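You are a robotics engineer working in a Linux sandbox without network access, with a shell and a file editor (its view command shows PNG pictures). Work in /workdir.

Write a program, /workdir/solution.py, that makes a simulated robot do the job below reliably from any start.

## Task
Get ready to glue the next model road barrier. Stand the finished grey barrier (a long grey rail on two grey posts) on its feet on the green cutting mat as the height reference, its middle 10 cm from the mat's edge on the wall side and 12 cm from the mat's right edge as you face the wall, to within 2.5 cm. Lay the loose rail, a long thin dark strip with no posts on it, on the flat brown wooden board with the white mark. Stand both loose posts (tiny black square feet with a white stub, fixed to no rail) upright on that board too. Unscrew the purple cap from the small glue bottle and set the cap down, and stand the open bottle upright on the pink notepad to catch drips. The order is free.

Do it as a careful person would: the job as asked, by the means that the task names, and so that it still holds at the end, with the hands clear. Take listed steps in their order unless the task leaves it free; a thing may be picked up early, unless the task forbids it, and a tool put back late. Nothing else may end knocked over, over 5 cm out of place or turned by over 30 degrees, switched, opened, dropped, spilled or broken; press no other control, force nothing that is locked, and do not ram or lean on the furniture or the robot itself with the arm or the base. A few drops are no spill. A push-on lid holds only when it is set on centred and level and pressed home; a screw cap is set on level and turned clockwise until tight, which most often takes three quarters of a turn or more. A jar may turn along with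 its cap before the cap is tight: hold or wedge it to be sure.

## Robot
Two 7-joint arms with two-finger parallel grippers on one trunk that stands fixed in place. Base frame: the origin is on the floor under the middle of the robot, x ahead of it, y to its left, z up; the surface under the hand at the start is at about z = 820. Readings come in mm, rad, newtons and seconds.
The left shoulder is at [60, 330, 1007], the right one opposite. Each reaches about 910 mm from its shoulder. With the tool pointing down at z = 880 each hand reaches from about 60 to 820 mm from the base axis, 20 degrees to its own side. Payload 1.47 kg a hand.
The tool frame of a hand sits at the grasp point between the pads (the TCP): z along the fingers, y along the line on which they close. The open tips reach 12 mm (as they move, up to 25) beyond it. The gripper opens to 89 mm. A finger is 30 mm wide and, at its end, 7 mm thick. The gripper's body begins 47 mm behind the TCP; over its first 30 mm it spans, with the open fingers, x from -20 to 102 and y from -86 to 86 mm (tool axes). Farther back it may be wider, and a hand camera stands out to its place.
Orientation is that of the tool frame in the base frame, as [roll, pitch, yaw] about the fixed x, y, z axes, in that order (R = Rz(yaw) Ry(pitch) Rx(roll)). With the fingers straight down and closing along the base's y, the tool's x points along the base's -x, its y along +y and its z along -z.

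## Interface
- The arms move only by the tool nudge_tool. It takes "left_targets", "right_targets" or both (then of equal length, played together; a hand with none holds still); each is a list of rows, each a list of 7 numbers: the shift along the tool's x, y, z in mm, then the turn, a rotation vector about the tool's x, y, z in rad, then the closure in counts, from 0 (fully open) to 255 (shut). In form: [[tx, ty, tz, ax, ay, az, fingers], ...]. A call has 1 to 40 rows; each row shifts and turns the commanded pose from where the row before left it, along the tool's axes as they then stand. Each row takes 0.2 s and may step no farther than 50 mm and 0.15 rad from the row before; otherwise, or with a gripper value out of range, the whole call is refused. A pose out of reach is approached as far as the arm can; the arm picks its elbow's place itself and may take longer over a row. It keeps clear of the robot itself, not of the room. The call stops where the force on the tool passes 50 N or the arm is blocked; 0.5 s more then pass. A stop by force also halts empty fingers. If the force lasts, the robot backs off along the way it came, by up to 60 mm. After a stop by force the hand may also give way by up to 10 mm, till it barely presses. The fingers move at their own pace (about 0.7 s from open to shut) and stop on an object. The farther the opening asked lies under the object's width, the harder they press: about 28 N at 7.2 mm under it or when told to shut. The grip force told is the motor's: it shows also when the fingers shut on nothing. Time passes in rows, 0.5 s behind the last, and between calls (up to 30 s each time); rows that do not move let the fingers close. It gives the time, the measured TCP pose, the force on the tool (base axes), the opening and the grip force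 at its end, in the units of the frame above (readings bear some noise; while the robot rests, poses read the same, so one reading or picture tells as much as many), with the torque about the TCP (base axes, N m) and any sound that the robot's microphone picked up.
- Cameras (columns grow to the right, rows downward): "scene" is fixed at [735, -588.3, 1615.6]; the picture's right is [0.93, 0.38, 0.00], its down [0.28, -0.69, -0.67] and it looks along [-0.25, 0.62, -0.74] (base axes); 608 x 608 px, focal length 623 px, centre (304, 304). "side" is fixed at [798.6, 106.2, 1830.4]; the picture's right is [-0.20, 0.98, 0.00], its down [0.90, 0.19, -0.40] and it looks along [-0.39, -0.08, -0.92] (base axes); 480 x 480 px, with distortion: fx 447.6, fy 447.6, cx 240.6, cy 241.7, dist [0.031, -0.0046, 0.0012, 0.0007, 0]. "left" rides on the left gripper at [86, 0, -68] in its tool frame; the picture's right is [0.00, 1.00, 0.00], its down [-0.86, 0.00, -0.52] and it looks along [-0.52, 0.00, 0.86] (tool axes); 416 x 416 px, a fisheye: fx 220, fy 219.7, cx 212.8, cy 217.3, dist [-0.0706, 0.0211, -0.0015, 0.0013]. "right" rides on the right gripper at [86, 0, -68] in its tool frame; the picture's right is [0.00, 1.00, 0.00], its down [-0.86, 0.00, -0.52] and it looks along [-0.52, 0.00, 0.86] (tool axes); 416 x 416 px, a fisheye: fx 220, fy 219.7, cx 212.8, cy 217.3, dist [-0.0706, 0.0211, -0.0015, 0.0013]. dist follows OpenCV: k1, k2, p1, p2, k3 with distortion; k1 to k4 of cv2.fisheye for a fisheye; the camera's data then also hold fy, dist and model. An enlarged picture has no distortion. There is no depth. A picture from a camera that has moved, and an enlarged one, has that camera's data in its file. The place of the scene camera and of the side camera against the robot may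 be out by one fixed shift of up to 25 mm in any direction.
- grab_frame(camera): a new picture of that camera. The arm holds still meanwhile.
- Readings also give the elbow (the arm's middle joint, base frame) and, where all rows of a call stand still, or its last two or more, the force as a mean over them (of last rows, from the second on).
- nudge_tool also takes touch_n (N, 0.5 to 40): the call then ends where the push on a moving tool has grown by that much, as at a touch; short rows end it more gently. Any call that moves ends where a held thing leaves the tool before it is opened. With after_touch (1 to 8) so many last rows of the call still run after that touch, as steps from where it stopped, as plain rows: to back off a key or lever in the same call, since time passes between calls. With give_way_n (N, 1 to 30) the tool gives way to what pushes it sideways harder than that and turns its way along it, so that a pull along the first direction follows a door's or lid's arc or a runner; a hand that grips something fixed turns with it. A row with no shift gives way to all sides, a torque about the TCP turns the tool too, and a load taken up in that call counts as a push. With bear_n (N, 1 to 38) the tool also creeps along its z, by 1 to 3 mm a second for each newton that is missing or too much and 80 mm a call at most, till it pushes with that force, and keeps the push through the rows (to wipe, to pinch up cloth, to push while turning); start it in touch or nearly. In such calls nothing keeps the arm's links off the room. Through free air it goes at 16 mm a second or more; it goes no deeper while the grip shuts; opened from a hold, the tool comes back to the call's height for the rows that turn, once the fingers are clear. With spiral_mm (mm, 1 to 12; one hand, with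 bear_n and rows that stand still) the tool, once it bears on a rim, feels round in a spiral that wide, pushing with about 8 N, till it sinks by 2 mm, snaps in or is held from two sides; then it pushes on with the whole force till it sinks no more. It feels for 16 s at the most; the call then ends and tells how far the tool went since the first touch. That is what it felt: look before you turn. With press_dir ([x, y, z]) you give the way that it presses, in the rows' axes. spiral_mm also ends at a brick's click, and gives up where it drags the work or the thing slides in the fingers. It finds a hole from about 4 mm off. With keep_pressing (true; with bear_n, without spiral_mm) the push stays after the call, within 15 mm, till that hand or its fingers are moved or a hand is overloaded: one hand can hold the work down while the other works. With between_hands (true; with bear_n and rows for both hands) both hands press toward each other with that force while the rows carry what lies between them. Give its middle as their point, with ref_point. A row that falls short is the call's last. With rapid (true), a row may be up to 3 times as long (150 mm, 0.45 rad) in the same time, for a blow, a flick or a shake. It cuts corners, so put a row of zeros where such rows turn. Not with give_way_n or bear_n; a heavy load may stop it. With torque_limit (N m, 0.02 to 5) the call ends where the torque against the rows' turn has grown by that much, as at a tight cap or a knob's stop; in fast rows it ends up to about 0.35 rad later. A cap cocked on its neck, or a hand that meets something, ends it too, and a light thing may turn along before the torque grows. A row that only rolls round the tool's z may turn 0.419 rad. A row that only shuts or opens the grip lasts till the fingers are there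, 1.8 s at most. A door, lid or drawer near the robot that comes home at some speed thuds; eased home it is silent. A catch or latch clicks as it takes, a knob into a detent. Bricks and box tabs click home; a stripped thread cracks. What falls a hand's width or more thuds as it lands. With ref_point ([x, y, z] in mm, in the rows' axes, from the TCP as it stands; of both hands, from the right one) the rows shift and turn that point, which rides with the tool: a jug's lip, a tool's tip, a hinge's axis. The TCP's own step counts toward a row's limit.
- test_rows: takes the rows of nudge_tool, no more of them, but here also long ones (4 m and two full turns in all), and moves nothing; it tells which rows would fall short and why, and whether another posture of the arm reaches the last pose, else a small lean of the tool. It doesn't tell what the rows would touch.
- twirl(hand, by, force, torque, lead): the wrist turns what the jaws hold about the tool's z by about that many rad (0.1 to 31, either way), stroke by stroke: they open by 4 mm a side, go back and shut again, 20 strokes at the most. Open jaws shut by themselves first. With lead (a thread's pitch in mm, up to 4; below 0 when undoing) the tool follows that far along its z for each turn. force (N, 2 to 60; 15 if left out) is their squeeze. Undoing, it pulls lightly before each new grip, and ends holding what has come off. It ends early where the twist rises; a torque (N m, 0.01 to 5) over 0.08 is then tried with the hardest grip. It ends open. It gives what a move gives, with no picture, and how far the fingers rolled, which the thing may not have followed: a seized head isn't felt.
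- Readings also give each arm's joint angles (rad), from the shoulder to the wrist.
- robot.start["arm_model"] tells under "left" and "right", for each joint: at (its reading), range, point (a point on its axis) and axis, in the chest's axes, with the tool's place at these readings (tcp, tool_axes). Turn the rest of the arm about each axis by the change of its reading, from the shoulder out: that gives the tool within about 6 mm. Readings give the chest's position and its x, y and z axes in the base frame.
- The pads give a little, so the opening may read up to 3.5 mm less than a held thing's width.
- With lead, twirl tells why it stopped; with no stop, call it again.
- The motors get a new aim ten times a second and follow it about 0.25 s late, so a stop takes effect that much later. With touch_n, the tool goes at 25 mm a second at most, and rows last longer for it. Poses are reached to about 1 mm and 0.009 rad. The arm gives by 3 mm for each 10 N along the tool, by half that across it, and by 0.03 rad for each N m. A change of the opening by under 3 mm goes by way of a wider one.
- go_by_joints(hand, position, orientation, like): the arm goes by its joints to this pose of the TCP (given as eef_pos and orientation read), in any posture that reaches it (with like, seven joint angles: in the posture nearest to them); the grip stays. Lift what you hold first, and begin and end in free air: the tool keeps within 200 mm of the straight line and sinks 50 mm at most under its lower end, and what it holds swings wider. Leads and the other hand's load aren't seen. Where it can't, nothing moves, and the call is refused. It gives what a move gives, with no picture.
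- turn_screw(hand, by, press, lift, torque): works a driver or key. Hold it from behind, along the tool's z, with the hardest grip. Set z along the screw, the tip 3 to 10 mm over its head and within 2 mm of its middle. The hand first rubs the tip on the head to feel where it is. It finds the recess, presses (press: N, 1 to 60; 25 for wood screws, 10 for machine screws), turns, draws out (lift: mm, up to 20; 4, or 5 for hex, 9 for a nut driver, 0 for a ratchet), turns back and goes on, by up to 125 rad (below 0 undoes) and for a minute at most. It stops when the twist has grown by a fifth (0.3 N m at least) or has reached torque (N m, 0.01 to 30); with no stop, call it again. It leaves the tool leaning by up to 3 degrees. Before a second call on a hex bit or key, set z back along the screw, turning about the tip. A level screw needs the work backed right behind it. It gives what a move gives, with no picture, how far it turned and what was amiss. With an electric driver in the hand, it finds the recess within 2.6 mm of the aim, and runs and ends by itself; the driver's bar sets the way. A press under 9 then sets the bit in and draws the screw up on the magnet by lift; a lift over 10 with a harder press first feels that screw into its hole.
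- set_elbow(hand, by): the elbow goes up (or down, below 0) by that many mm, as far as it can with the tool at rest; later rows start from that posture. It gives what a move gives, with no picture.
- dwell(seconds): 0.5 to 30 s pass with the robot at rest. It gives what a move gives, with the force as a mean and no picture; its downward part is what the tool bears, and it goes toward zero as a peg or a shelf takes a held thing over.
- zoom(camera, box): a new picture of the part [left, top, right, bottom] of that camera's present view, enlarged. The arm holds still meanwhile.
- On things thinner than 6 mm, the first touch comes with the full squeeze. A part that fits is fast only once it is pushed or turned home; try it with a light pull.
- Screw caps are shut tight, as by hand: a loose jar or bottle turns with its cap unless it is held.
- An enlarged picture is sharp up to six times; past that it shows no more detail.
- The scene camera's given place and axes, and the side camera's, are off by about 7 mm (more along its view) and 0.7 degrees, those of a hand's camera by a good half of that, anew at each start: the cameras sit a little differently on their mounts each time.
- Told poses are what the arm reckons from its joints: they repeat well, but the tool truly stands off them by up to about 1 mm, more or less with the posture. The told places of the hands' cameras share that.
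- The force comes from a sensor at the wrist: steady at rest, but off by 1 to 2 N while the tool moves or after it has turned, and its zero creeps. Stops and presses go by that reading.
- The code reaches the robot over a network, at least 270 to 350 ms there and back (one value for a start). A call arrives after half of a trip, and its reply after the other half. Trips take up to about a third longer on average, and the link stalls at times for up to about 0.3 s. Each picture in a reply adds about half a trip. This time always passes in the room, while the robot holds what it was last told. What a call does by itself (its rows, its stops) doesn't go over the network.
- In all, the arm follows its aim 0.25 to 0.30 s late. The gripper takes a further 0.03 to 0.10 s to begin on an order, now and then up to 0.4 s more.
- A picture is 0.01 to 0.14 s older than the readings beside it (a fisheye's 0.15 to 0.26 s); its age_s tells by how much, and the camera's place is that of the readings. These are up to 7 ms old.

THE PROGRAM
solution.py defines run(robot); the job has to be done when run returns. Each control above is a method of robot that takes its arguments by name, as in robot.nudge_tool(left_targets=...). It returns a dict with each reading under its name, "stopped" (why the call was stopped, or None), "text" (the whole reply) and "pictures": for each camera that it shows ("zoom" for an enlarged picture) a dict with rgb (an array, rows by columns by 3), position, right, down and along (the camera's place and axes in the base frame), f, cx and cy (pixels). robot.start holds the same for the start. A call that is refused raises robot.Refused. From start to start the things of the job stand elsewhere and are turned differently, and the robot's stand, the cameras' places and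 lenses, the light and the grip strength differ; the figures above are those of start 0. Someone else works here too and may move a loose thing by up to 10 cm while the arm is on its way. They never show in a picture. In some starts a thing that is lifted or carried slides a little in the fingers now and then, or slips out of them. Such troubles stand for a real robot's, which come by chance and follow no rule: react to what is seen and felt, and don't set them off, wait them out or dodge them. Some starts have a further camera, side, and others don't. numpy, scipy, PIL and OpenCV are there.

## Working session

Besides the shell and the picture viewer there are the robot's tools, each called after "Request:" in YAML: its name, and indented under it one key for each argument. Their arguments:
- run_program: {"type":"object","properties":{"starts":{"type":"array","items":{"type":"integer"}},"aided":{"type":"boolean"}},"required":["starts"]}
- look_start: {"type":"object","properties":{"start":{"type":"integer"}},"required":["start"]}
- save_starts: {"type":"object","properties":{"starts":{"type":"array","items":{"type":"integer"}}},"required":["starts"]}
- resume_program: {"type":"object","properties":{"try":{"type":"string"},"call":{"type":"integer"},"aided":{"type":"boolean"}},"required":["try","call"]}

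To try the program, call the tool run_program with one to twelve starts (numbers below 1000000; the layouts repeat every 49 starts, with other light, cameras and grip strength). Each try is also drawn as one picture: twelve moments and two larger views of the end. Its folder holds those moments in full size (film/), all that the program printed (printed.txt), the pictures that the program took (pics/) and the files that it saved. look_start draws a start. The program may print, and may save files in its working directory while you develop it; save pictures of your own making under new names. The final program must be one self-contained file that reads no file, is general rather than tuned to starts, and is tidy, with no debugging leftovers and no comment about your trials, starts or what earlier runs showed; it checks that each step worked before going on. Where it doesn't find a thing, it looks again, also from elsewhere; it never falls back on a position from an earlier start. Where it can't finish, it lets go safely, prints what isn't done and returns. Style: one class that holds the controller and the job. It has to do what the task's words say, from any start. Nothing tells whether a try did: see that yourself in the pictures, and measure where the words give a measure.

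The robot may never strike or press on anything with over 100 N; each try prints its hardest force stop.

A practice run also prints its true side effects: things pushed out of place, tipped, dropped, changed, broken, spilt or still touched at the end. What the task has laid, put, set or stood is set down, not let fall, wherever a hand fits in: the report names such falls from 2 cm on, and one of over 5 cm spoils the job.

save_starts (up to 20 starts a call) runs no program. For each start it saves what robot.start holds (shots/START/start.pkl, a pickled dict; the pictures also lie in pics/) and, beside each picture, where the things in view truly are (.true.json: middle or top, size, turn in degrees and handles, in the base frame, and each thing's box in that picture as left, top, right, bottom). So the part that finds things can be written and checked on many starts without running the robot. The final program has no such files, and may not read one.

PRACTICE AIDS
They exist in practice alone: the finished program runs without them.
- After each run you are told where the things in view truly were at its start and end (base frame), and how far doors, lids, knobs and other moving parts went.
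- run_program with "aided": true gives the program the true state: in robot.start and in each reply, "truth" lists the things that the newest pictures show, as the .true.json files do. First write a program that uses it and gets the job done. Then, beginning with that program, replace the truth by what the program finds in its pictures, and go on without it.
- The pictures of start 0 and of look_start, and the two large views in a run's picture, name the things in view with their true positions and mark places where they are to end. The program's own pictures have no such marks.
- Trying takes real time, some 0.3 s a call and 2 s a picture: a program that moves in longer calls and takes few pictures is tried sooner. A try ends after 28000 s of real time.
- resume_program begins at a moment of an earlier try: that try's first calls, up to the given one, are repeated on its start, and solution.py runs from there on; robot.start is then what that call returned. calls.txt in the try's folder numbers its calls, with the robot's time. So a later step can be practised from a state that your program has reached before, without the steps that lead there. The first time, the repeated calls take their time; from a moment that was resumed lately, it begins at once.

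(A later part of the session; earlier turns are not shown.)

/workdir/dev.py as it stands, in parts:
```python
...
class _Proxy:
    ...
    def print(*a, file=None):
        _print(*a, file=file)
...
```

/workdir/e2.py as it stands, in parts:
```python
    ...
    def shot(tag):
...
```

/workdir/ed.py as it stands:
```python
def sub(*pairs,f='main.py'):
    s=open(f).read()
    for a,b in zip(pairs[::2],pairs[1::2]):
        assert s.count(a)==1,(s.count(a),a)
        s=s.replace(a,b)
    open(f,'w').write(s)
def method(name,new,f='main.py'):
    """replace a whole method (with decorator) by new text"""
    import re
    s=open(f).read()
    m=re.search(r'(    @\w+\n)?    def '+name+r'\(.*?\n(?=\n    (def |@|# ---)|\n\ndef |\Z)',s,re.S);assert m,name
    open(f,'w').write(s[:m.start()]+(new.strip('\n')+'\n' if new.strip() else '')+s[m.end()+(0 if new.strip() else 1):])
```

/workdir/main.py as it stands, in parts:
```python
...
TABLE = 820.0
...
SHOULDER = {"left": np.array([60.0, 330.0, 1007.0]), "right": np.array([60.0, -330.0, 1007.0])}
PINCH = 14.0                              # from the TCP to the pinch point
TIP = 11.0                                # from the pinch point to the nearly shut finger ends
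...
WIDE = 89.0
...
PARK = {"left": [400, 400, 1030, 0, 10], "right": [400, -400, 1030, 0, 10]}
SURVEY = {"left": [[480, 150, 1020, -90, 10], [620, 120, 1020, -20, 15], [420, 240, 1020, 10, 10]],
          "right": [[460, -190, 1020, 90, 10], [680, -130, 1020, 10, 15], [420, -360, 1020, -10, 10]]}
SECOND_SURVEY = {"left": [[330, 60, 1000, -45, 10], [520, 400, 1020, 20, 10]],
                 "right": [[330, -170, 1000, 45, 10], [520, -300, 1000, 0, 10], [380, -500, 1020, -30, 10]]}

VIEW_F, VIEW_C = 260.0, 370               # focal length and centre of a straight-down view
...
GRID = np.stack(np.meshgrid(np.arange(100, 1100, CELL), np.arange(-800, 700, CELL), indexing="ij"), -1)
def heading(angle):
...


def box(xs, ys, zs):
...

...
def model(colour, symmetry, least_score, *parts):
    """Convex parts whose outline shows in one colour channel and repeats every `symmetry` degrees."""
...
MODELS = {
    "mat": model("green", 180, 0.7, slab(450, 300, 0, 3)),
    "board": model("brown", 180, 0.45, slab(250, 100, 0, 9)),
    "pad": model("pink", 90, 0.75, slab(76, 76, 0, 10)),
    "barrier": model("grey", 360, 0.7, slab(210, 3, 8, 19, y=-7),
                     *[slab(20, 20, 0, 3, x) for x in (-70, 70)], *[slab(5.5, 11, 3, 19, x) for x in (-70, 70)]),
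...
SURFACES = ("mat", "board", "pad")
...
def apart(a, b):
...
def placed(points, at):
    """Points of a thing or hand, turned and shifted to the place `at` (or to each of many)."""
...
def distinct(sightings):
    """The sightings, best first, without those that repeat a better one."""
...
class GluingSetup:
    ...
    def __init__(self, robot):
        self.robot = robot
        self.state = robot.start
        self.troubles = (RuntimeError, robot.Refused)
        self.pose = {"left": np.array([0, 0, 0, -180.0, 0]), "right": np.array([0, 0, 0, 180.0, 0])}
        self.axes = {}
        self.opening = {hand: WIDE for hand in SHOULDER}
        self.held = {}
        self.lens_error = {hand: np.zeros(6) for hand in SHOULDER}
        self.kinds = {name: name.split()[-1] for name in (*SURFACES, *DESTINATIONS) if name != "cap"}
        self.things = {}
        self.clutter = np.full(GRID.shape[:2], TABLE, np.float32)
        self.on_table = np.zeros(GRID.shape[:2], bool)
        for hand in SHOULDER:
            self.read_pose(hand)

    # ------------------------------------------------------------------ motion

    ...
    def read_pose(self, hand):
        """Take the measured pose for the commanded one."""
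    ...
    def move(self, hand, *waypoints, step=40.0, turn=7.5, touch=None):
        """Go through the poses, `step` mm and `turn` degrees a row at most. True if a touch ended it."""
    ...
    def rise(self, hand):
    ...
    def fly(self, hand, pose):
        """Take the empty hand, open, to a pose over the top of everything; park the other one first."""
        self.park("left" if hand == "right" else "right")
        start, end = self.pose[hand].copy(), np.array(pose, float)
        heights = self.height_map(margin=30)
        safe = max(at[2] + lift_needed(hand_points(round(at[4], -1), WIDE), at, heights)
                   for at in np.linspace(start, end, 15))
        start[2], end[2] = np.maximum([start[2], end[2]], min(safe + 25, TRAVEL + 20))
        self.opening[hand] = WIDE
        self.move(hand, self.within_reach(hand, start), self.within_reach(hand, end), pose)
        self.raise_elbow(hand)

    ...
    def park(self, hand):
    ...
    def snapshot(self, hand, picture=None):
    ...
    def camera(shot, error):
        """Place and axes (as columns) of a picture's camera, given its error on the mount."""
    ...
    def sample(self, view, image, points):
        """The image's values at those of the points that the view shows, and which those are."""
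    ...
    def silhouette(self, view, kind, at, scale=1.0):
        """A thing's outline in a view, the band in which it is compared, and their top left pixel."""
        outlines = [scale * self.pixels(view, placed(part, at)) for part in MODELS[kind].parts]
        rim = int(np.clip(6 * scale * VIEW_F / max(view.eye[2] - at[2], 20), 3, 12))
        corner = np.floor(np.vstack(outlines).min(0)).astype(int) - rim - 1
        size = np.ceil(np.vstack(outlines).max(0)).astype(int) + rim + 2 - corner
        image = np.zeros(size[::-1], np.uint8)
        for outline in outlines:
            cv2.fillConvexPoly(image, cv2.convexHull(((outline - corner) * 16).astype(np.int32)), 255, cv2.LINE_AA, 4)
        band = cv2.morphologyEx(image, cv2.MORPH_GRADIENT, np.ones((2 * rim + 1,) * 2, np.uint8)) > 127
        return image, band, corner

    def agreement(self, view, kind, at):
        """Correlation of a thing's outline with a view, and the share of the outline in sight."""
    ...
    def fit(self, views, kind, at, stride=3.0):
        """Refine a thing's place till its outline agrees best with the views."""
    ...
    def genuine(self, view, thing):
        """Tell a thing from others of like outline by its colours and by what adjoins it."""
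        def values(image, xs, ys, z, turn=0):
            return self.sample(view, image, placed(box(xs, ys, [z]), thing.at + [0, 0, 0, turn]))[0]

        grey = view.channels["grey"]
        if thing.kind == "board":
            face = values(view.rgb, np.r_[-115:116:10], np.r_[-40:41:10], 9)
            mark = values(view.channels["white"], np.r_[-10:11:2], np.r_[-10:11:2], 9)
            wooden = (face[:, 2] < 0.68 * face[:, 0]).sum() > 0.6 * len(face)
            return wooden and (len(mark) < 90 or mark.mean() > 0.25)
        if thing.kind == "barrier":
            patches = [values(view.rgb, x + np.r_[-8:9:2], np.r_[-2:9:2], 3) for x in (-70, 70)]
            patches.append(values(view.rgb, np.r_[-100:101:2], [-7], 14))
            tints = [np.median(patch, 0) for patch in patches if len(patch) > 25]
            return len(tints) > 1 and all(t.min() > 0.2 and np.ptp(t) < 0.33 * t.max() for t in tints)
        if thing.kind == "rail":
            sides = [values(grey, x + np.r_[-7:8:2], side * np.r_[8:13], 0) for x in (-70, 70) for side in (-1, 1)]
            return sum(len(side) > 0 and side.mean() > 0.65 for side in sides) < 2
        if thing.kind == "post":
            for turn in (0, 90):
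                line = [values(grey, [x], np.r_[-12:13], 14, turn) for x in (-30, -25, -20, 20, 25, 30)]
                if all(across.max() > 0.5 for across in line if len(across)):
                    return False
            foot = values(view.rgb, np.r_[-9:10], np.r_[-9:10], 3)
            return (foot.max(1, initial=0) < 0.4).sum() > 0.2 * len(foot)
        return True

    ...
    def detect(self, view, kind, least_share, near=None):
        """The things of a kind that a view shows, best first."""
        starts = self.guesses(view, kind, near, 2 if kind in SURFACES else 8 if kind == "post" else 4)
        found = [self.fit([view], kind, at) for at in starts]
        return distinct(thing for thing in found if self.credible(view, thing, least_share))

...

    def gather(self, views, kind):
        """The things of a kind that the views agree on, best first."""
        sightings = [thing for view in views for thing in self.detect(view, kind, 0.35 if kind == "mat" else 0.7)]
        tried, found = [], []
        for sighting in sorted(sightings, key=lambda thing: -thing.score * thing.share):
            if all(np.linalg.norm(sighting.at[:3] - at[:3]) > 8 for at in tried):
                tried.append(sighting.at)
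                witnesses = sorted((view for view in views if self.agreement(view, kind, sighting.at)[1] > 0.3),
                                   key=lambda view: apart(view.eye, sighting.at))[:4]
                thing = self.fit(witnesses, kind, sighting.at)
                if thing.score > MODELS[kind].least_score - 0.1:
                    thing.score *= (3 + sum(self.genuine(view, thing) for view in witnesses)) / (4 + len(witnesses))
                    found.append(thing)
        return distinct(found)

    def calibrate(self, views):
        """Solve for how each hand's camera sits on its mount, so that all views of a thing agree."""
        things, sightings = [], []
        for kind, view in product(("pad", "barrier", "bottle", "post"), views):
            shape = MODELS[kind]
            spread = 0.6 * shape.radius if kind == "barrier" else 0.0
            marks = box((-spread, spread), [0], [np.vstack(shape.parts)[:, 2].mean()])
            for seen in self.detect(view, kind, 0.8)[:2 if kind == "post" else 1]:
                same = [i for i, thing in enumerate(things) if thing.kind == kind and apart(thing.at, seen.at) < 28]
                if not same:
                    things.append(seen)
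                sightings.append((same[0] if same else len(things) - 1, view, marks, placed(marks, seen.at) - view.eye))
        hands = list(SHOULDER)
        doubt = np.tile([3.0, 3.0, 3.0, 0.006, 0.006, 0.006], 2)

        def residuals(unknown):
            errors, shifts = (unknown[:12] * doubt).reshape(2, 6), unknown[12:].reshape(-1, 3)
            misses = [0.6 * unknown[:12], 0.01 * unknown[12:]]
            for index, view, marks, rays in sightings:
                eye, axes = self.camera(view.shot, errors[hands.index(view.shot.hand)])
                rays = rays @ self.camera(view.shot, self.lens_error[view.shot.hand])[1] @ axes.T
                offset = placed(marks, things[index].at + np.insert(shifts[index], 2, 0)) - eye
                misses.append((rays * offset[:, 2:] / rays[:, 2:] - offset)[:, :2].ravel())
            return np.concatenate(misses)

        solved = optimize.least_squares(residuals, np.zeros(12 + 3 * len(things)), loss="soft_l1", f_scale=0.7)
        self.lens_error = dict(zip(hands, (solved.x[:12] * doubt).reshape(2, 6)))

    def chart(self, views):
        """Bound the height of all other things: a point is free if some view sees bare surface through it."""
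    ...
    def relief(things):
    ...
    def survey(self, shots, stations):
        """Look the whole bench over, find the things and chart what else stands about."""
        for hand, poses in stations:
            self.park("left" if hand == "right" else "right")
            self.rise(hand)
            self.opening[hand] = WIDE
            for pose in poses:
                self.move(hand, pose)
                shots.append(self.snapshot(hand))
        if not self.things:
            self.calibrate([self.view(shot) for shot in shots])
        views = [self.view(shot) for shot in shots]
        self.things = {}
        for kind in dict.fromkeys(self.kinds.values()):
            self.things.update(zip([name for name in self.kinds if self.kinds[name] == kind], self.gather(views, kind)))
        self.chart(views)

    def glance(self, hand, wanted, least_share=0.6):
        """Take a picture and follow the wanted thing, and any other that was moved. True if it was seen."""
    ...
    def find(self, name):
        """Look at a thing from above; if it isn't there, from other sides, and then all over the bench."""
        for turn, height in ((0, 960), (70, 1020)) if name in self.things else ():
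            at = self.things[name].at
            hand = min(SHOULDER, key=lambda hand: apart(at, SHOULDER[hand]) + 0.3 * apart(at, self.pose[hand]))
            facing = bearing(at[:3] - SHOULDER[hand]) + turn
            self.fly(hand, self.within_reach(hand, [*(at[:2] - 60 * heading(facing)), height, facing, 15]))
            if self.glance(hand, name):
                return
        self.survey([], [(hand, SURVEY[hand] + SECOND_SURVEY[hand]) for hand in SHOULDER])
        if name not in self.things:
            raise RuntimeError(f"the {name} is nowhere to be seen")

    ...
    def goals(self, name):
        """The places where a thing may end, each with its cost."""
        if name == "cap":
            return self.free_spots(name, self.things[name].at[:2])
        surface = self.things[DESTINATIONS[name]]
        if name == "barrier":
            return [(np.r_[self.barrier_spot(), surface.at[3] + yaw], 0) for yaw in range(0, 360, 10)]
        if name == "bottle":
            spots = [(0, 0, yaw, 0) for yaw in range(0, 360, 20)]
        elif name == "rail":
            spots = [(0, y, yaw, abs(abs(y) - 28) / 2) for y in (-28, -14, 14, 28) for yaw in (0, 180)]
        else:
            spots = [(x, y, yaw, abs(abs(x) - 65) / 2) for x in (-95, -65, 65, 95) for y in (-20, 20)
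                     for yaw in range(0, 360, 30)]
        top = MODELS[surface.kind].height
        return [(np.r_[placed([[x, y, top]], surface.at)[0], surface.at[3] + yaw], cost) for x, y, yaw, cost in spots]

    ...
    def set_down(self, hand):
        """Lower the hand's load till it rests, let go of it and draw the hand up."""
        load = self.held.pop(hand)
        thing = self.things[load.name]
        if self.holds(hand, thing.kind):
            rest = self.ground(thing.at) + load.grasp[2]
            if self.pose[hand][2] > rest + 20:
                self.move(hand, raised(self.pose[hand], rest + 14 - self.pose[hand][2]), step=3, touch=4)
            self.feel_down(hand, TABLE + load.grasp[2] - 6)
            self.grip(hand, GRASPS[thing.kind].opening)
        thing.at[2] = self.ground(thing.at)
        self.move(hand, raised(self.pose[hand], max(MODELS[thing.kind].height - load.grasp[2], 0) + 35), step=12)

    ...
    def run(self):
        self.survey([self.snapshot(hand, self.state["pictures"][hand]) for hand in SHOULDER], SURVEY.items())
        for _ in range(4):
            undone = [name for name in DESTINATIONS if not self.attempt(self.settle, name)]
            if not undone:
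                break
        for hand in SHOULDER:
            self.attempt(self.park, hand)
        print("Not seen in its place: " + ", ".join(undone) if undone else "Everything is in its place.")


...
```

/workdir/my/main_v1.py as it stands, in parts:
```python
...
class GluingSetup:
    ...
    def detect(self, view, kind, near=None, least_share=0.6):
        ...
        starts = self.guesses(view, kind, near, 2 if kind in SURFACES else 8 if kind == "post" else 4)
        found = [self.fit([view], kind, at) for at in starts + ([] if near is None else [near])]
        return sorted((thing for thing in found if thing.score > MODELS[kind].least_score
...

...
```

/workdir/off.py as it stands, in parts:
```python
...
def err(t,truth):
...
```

```bash
cd /workdir && cp main.py my/main_v2.py && cat > p7.py <<'E'
from ed import *
method('calibrate','''
    def mat_edges(self, view, mat):
        """Points on the mat's edges in a view: the ray to each, the edge's turn and its distance from the middle."""
        length, depth, _ = MODELS["mat"].parts[0].max(0)
        greenness = view.rgb[..., 1] - view.rgb[..., 0]
        edges = []
        for turn, distance, span in ((0, length, depth), (90, depth, length), (180, length, depth), (270, depth, length)):
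            for along in np.arange(25 - span, span - 20, 12):
                line = placed(box(distance + np.r_[-25:25:0.5], [along], [2]), mat.at + [0, 0, 0, turn])
                values, shown = self.sample(view, greenness, line)
                if shown.all() and values[:10].mean() > 0.1 and values[-10:].mean() < -0.05:
                    point = line[ndimage.gaussian_filter1d(values, 4, order=1).argmin()]
                    edges.append([*(point - view.eye), turn, distance])
        return np.reshape(edges, (-1, 5))

    def calibrate(self, views, mat):
        """Solve for how each hand's camera sits on its mount, so that all views of the mat's edges agree."""
        edges = [self.mat_edges(view, mat) for view in views]
        doubt = np.tile([4.0, 4.0, 4.0, 0.007, 0.007, 0.007], 2)

        def errors(unknown):
            return dict(zip(SHOULDER, (unknown[:12] * doubt).reshape(2, 6)))

        def residuals(unknown):
            middle, yaw, fringe = mat.at[:2] + unknown[12:14], mat.at[3] + unknown[14], unknown[15]
            misses = [unknown[:12], 0.01 * unknown[12:]]
            for view, seen in zip(views, edges):
                eye, axes = self.camera(view.shot, errors(unknown)[view.shot.hand])
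                rays = seen[:, :3] @ self.camera(view.shot, self.lens_error[view.shot.hand])[1] @ axes.T
                points = eye[:2] + rays[:, :2] * (TABLE + 2 - eye[2]) / rays[:, 2:] - middle
                miss = (points * heading(yaw + seen[:, 3]).T).sum(1) - seen[:, 4]
                misses.append(miss * 300 / np.linalg.norm(rays, axis=1) - fringe)
            return np.concatenate(misses)

        self.lens_error = errors(optimize.least_squares(residuals, np.zeros(16), loss="soft_l1", f_scale=0.7).x)
''')
sub('''        if not self.things:
            self.calibrate([self.view(shot) for shot in shots])
        views = [self.view(shot) for shot in shots]
''','''        views = [self.view(shot) for shot in shots]
        if "mat" not in self.things:
            mats = distinct(mat for view in views for mat in self.detect(view, "mat", 0.6))
            if mats:
                self.calibrate(views, mats[0])
                views = [self.view(shot) for shot in shots]
''',
'rim = int(np.clip(6 * scale * VIEW_F / max(view.eye[2] - at[2], 20), 3, 12))',
'rim = int(np.clip((18 if kind == "mat" else 6) * scale * VIEW_F / max(view.eye[2] - at[2], 20), 3, 18))',
'"mat": model("green", 180, 0.7,','"mat": model("green", 180, 0.6,')
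E
python p7.py; sed -i 's/^    for h in (.left.,.right.):/    V=[j.view(s) for s in shots[:8]];m=M.distinct(x for v in V for x in j.detect(v,"mat",.6));print([(x.at,round(x.score,2)) for x in m],[len(j.mat_edges(v,m[0])) for v in V]);j.calibrate(V,m[0]);E=j.lens_error\n&/; s/,.with f.*$/)/' c1.py; python c1.py 'runs/011*';python c1.py 'runs/005*'
```

```text
[(array([714.9,  -2.7, 820. ,  89.8]), np.float64(0.94))] [60, 49, 64, 101, 41, 49, 102, 33]
runs/011_start0 left 38 mine [ 5.1  2.2 -5.7  1.6 -6.   0.5] 1.44 best [ 3.6 -0.6 -5.2 -3.6 -1.9  1.4] 1.03
runs/011_start0 right 33 mine [-1.2 -0.2 -0.1  1.5 -3.3 -7.4] 0.82 best [-0.7  0.6  0.7  5.1 -5.1 -3.8] 0.49
[(array([819.1,   2.5, 820. ,  90.4]), np.float64(0.93))] [28, 37, 46, 75, 25, 38, 96, 13]
runs/011_start1 left 37 mine [ 4.5  2.3 -1.2  4.4 -3.8  6.8] 1.37 best [ 5.3  3.1  0.6  6.4 -7.4  6.9] 0.77
runs/011_start1 right 32 mine [ -1.3   0.8   0.    2.5 -10.5   1.1] 0.87 best [ -1.4   1.5   0.1   4.1 -11.6  -2.7] 0.35
[(array([814.9,  -9.5, 820. ,  90. ]), np.float64(0.95))] [38, 38, 45, 70, 24, 39, 89, 15]
runs/011_start9 left 35 mine [ -3.1   0.4  -3.1  -8.2 -10.5  -9.1] 1.35 best [-4.8  1.1 -0.6 -5.8 -5.1 -4.9] 0.57
runs/011_start9 right 26 mine [ -0.2   6.4 -10.7  -4.2  -2.7  -1.6] 0.81 best [ 0.5  9.6 -9.9  3.1 -4.2  0.5] 0.51Traceback (most recent call last):
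  File "/workdir/c1.py", line 4, in <module>
    j,shots,L=load(run);E=pickle.loads([o for f,k,o in L if f=='grab_frame'][-1]['belief'])[2]
                                       ~~~~~~~~~~~~~~~~~~~~~~~~~~~~~~~~~~~~~~~~~^^^^^^^^^^
KeyError: 'belief'
```

```bash
cd /workdir && cat > p8.py <<'E'
from ed import *
method('gather','''
    def gather(self, views, kind):
        """The things of a kind that the views agree on, best first."""
        sightings = [thing for view in views for thing in self.detect(view, kind, 0.5 if kind == "mat" else 0.7)]
        tried, found = [], []
        for sighting in sorted(sightings, key=lambda thing: -thing.score * thing.share):
            if all(np.linalg.norm(sighting.at[:3] - at[:3]) > 8 for at in tried):
                tried.append(sighting.at)
                witnesses = sorted((view for view in views if self.agreement(view, kind, sighting.at)[1] > 0.45),
                                   key=lambda view: np.linalg.norm(view.eye - sighting.at[:3]))[:3]
                thing = self.fit(witnesses, kind, sighting.at)
                fits = [self.fit([view], kind, thing.at, 1.5) for view in witnesses]
                votes = [seen.score - 0.3 * (not self.genuine(view, seen)) - 0.02 * max(apart(seen.at, thing.at) - 5, 0)
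                         for view, seen in zip(witnesses, fits)]
                thing.score = (sum(votes) + 0.3) / (len(votes) + 0.5)
                if thing.score > MODELS[kind].least_score - 0.05:
                    found.append(thing)
        return distinct(found)
''')
method('survey','''
    def look_round(self, stations):
        shots = []
        for hand, poses in stations.items():
            self.park(OTHER[hand])
            self.rise(hand)
            self.opening[hand] = WIDE
            for pose in poses:
                self.move(hand, pose)
                shots.append(self.snapshot(hand))
        return shots

    def identify(self, views, name):
        """Pick a thing out from the views of the bench. False if they don't show it."""
        found = [thing for thing in self.gather(views, self.kinds[name]) if self.vacant(name, thing.at)]
        if found:
            self.things[name] = found[0]
        return bool(found)

    def survey(self):
        """Look the whole bench over, find the things and chart what else stands about."""
        shots = [self.snapshot(hand, self.robot.start["pictures"][hand]) for hand in SHOULDER]
        for stations in SURVEYS:
            shots += self.look_round(stations)
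            views = [self.view(shot) for shot in shots]
            for mat in distinct(mat for view in views for mat in self.detect(view, "mat", 0.6))[:1]:
                self.calibrate(views, mat)
            views = [self.view(shot) for shot in shots]
            if all([name in self.things or self.identify(views, name) for name in self.kinds]):
                break
        self.chart(views)
''')
method('glance','''
    def follow(self, view, name, least_share):
        """A known thing as a view shows it, where it was or else nearby; None if it is not to be seen."""
        thing = self.things[name]
        least_score = MODELS[thing.kind].least_score
        there = self.fit([view], thing.kind, thing.at)
        unmoved = apart(there.at, thing.at) < 8 and there.share > least_share
        if unmoved and there.score > least_score + 0.15:
            return there
        nearby = self.detect(view, thing.kind, max(least_share, 0.4), thing.at)
        found = [seen for seen in nearby if self.vacant(name, seen.at) and seen.score > unmoved * (there.score + 0.05)]
        return found[0] if found else there if unmoved and there.score > 0.75 * least_score else None

    def glance(self, hand, wanted, least_share=0.6):
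        """Take a picture and follow the wanted thing, and any other that was moved. True if it was seen."""
        view = self.view(self.snapshot(hand))
        loads = [load.name for load in self.held.values()]
        self.sighted.discard(wanted)
        for name, thing in self.things.items():
            steep = apart(view.eye, thing.at) < 0.7 * (view.eye[2] - TABLE)
            if name == wanted or name not in loads and steep and self.agreement(view, thing.kind, thing.at)[1] > 0.95:
                now = self.follow(view, name, least_share if name == wanted else 0.9)
                if now:
                    self.sighted.add(name)
                    if apart(now.at, thing.at) > 10 or name == wanted and not loads:
                        thing.at = now.at
        return wanted in self.sighted
''')
sub('''        for turn, height in ((0, 960), (70, 1020)) if name in self.things else ():
''','''        if name in self.sighted:
            return
        for turn, height in ((0, 960), (70, 1020)) if name in self.things else ():
''',
'''        self.survey([], [(hand, SURVEY[hand] + SECOND_SURVEY[hand]) for hand in SHOULDER])
        if name not in self.things:
''','''        if not any(self.identify([self.view(shot) for shot in self.look_round(stations)], name) for stations in SURVEYS):
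''',
'''SURVEY = {"left": [[480, 150, 1020, -90, 10], [620, 120, 1020, -20, 15], [420, 240, 1020, 10, 10]],
          "right": [[460, -190, 1020, 90, 10], [680, -130, 1020, 10, 15], [420, -360, 1020, -10, 10]]}
SECOND_SURVEY = {"left": [[330, 60, 1000, -45, 10], [520, 400, 1020, 20, 10]],
                 "right": [[330, -170, 1000, 45, 10], [520, -300, 1000, 0, 10], [380, -500, 1020, -30, 10]]}
''','''SURVEYS = ({"left": [[480, 150, 1020, -90, 10], [620, 120, 1020, -20, 15], [420, 240, 1020, 10, 10]],
            "right": [[460, -190, 1020, 90, 10], [680, -130, 1020, 10, 15], [420, -360, 1020, -10, 10]]},
           {"left": [[330, 60, 1000, -45, 10], [520, 400, 1020, 20, 10]],
            "right": [[330, -170, 1000, 45, 10], [520, -300, 1000, 0, 10], [380, -500, 1020, -30, 10]]})
''',
'self.park("left" if hand == "right" else "right")','self.park(OTHER[hand])',
'PINCH = 14.0','OTHER = {"left": "right", "right": "left"}\nPINCH = 14.0',
'''        self.things = {}
''','''        self.things = {}
        self.sighted = set()              # seen since a hand last went for anything
''',
'''        self.survey([self.snapshot(hand, self.state["pictures"][hand]) for hand in SHOULDER], SURVEY.items())
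''','''        self.survey()
''',
'''        self.read_pose(hand)
        self.move(hand, [*pose[:2], self.pose[hand][2], *pose[3:]])
''','''        self.sighted.clear()
        self.read_pose(hand)
        self.move(hand, [*pose[:2], self.pose[hand][2], *pose[3:]])
''',
'''        load = self.held.pop(hand)
''','''        self.sighted.clear()
        load = self.held.pop(hand)
''',
'found = [self.fit([view], kind, at) for at in starts]','found = [self.fit([view], kind, at) for at in starts + ([] if near is None else [near])]',
'''    def gather(self''','''    def vacant(self, name, at):
        """Whether a thing can be at this place, with nothing else known to stand there."""
        others = [thing for other, thing in self.things.items() if other != name and other not in SURFACES]
        around = np.linalg.norm(GRID - at[:2], axis=2) < 6
        return name in SURFACES or (np.maximum(self.clutter, self.relief(others))[around] > at[2] + 6).mean() < 0.3

    def gather(self''',
'''            for turn in (0, 90):
                line = [values(grey, [x], np.r_[-12:13], 14, turn) for x in (-30, -25, -20, 20, 25, 30)]
                if all(across.max() > 0.5 for across in line if len(across)):
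                    return False
            foot = values(view.rgb, np.r_[-9:10], np.r_[-9:10], 3)
            return (foot.max(1, initial=0) < 0.4).sum() > 0.2 * len(foot)
''','''            green = view.rgb[..., 1]
            for turn in (0, 90):
                line = [values(green, [x], np.r_[-14:15], 14, turn) for x in (-30, -25, -20, 20, 25, 30)]
                if all(across.min() < 0.62 * np.percentile(across, 75) for across in line if len(across)):
                    return False
            foot, stub = values(green, np.r_[-9:10], np.r_[-9:10], 3), values(green, np.r_[-4:5], np.r_[-4:5], 19)
            return len(stub) > 0 and len(foot) > 0 and np.percentile(foot, 25) < 0.35 and stub.max() > 0.45
''',
'for x in (-95, -65, 65, 95)','for x in (-100, -80, 80, 100)','abs(abs(x) - 65) / 2','abs(x) - 80',
'all(t.min() > 0.2 and','all(t.min() > 0.14 and')
E
python p8.py; cat > t3.py <<'E'
from off import *
ims=[]
for run in sorted(sum((glob.glob(a) for a in sys.argv[1:]),[])):
    j,shots,L=load(run);truth=shots[0].truth;t0=time.time();j.state=L[0][2]
    sets=[[shots[i] for i in ((2,3,4,7,8,9) if '005' in run else range(2,8))],[]];j.look_round=lambda s:sets.pop(0)
    G=j.gather;C={}
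    def gather(V,kind):
        if kind not in C:
            m=M.MODELS[kind];C[kind]=fs=G(V,kind);print(' |',kind[:4],*[f"{t.score:.2f}/{np.linalg.norm(err(t,truth)):.0f}" for t in fs[:4]],end='')
        return C[kind]
    j.gather=gather;print(run[5:],end='')
    j.survey();print(' z',j.things['rail'].at[2].round(1) if 'rail' in j.things else '',len(j.things),max(np.linalg.norm(err(t,truth)) for t in j.things.values()).round(1),round(time.time()-t0),'s')
    im=cv2.applyColorMap(np.clip((j.clutter-820)*3,0,255).astype('u1'),cv2.COLORMAP_TURBO)[...,::-1].copy();im[~j.on_table]=90;im[(j.relief(j.things.values())>820)&(j.clutter==820)]//=2;ims.append(cv2.resize(im[::-1,::-1],None,fx=1.4,fy=1.4,interpolation=0))
while len(ims)%3: ims.append(ims[0]*0)
cv2.imwrite('my/a.png',np.vstack([np.hstack(ims[i:i+3]) for i in range(0,len(ims),3)])[...,::-1])
E
python t3.py 'runs/005*' & python t3.py 'runs/011*' > my/o; wait; cat my/o
```

```text
005_start1 | mat 0.89/1 0.64/107 | boar 0.81/1 | pad 0.86/1 | barr 0.85/1 | bott 0.77/0 | rail 0.81/1 | post 0.84/0 0.84/0 0.80/42 z 847.7 8 1.2 21 s
005_start13 | mat 0.90/2 0.65/105 | boar 0.80/1 0.61/33 | pad 0.87/1 | barr 0.84/0 | bott 0.76/0 | rail 0.81/2 0.69/741 | post 0.83/1 0.83/1 0.79/99 z 847.9 8 1.6 23 s
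005_start19 | mat 0.89/2 0.65/107 | boar 0.77/1 | pad 0.87/2 | barr 0.83/1 | bott 0.79/1 | rail 0.83/1 | post 0.85/2 0.84/1 0.69/172 z 847.2 8 2.1 22 s
005_start2 | mat 0.90/1 0.59/107 | boar 0.79/2 0.59/33 | pad 0.88/0 | barr 0.84/1 | bott 0.75/0 | rail 0.81/2 0.77/547 | post 0.84/2 0.82/1 z 847.7 8 1.8 23 s
005_start3 | mat 0.91/1 | boar 0.78/3 0.57/27 | pad 0.88/1 | barr 0.79/1 | bott 0.81/1 | rail 0.78/1 0.70/737 | post 0.84/2 0.74/3 z 849.7 8 2.9 23 s
005_start9 | mat 0.89/1 0.69/106 | boar 0.81/2 0.63/34 | pad 0.86/1 | barr 0.73/1 | bott 0.77/0 | rail 0.83/2 | post 0.85/2 0.84/2 z 842.1 8 1.9 32 s
011_start0 | mat 0.91/1 0.56/106 | boar 0.81/1 | pad 0.88/1 | barr 0.82/1 | bott 0.77/1 | rail 0.78/3 0.69/736 0.65/545 | post 0.85/2 0.82/2 0.68/155 0.65/287 z 847.2 8 2.9 22 s
011_start1 | mat 0.89/2 0.64/106 | boar 0.81/1 | pad 0.85/2 | barr 0.85/0 | bott 0.77/1 | rail 0.82/1 | post 0.84/1 0.83/1 0.80/41 0.70/156 z 846.4 8 1.9 21 s
011_start9 | mat 0.89/1 0.69/107 | boar 0.80/1 0.63/34 | pad 0.87/1 | barr 0.73/1 | bott 0.77/1 | rail 0.83/2 | post 0.85/1 0.84/1 z 843.5 8 1.8 23 s
```

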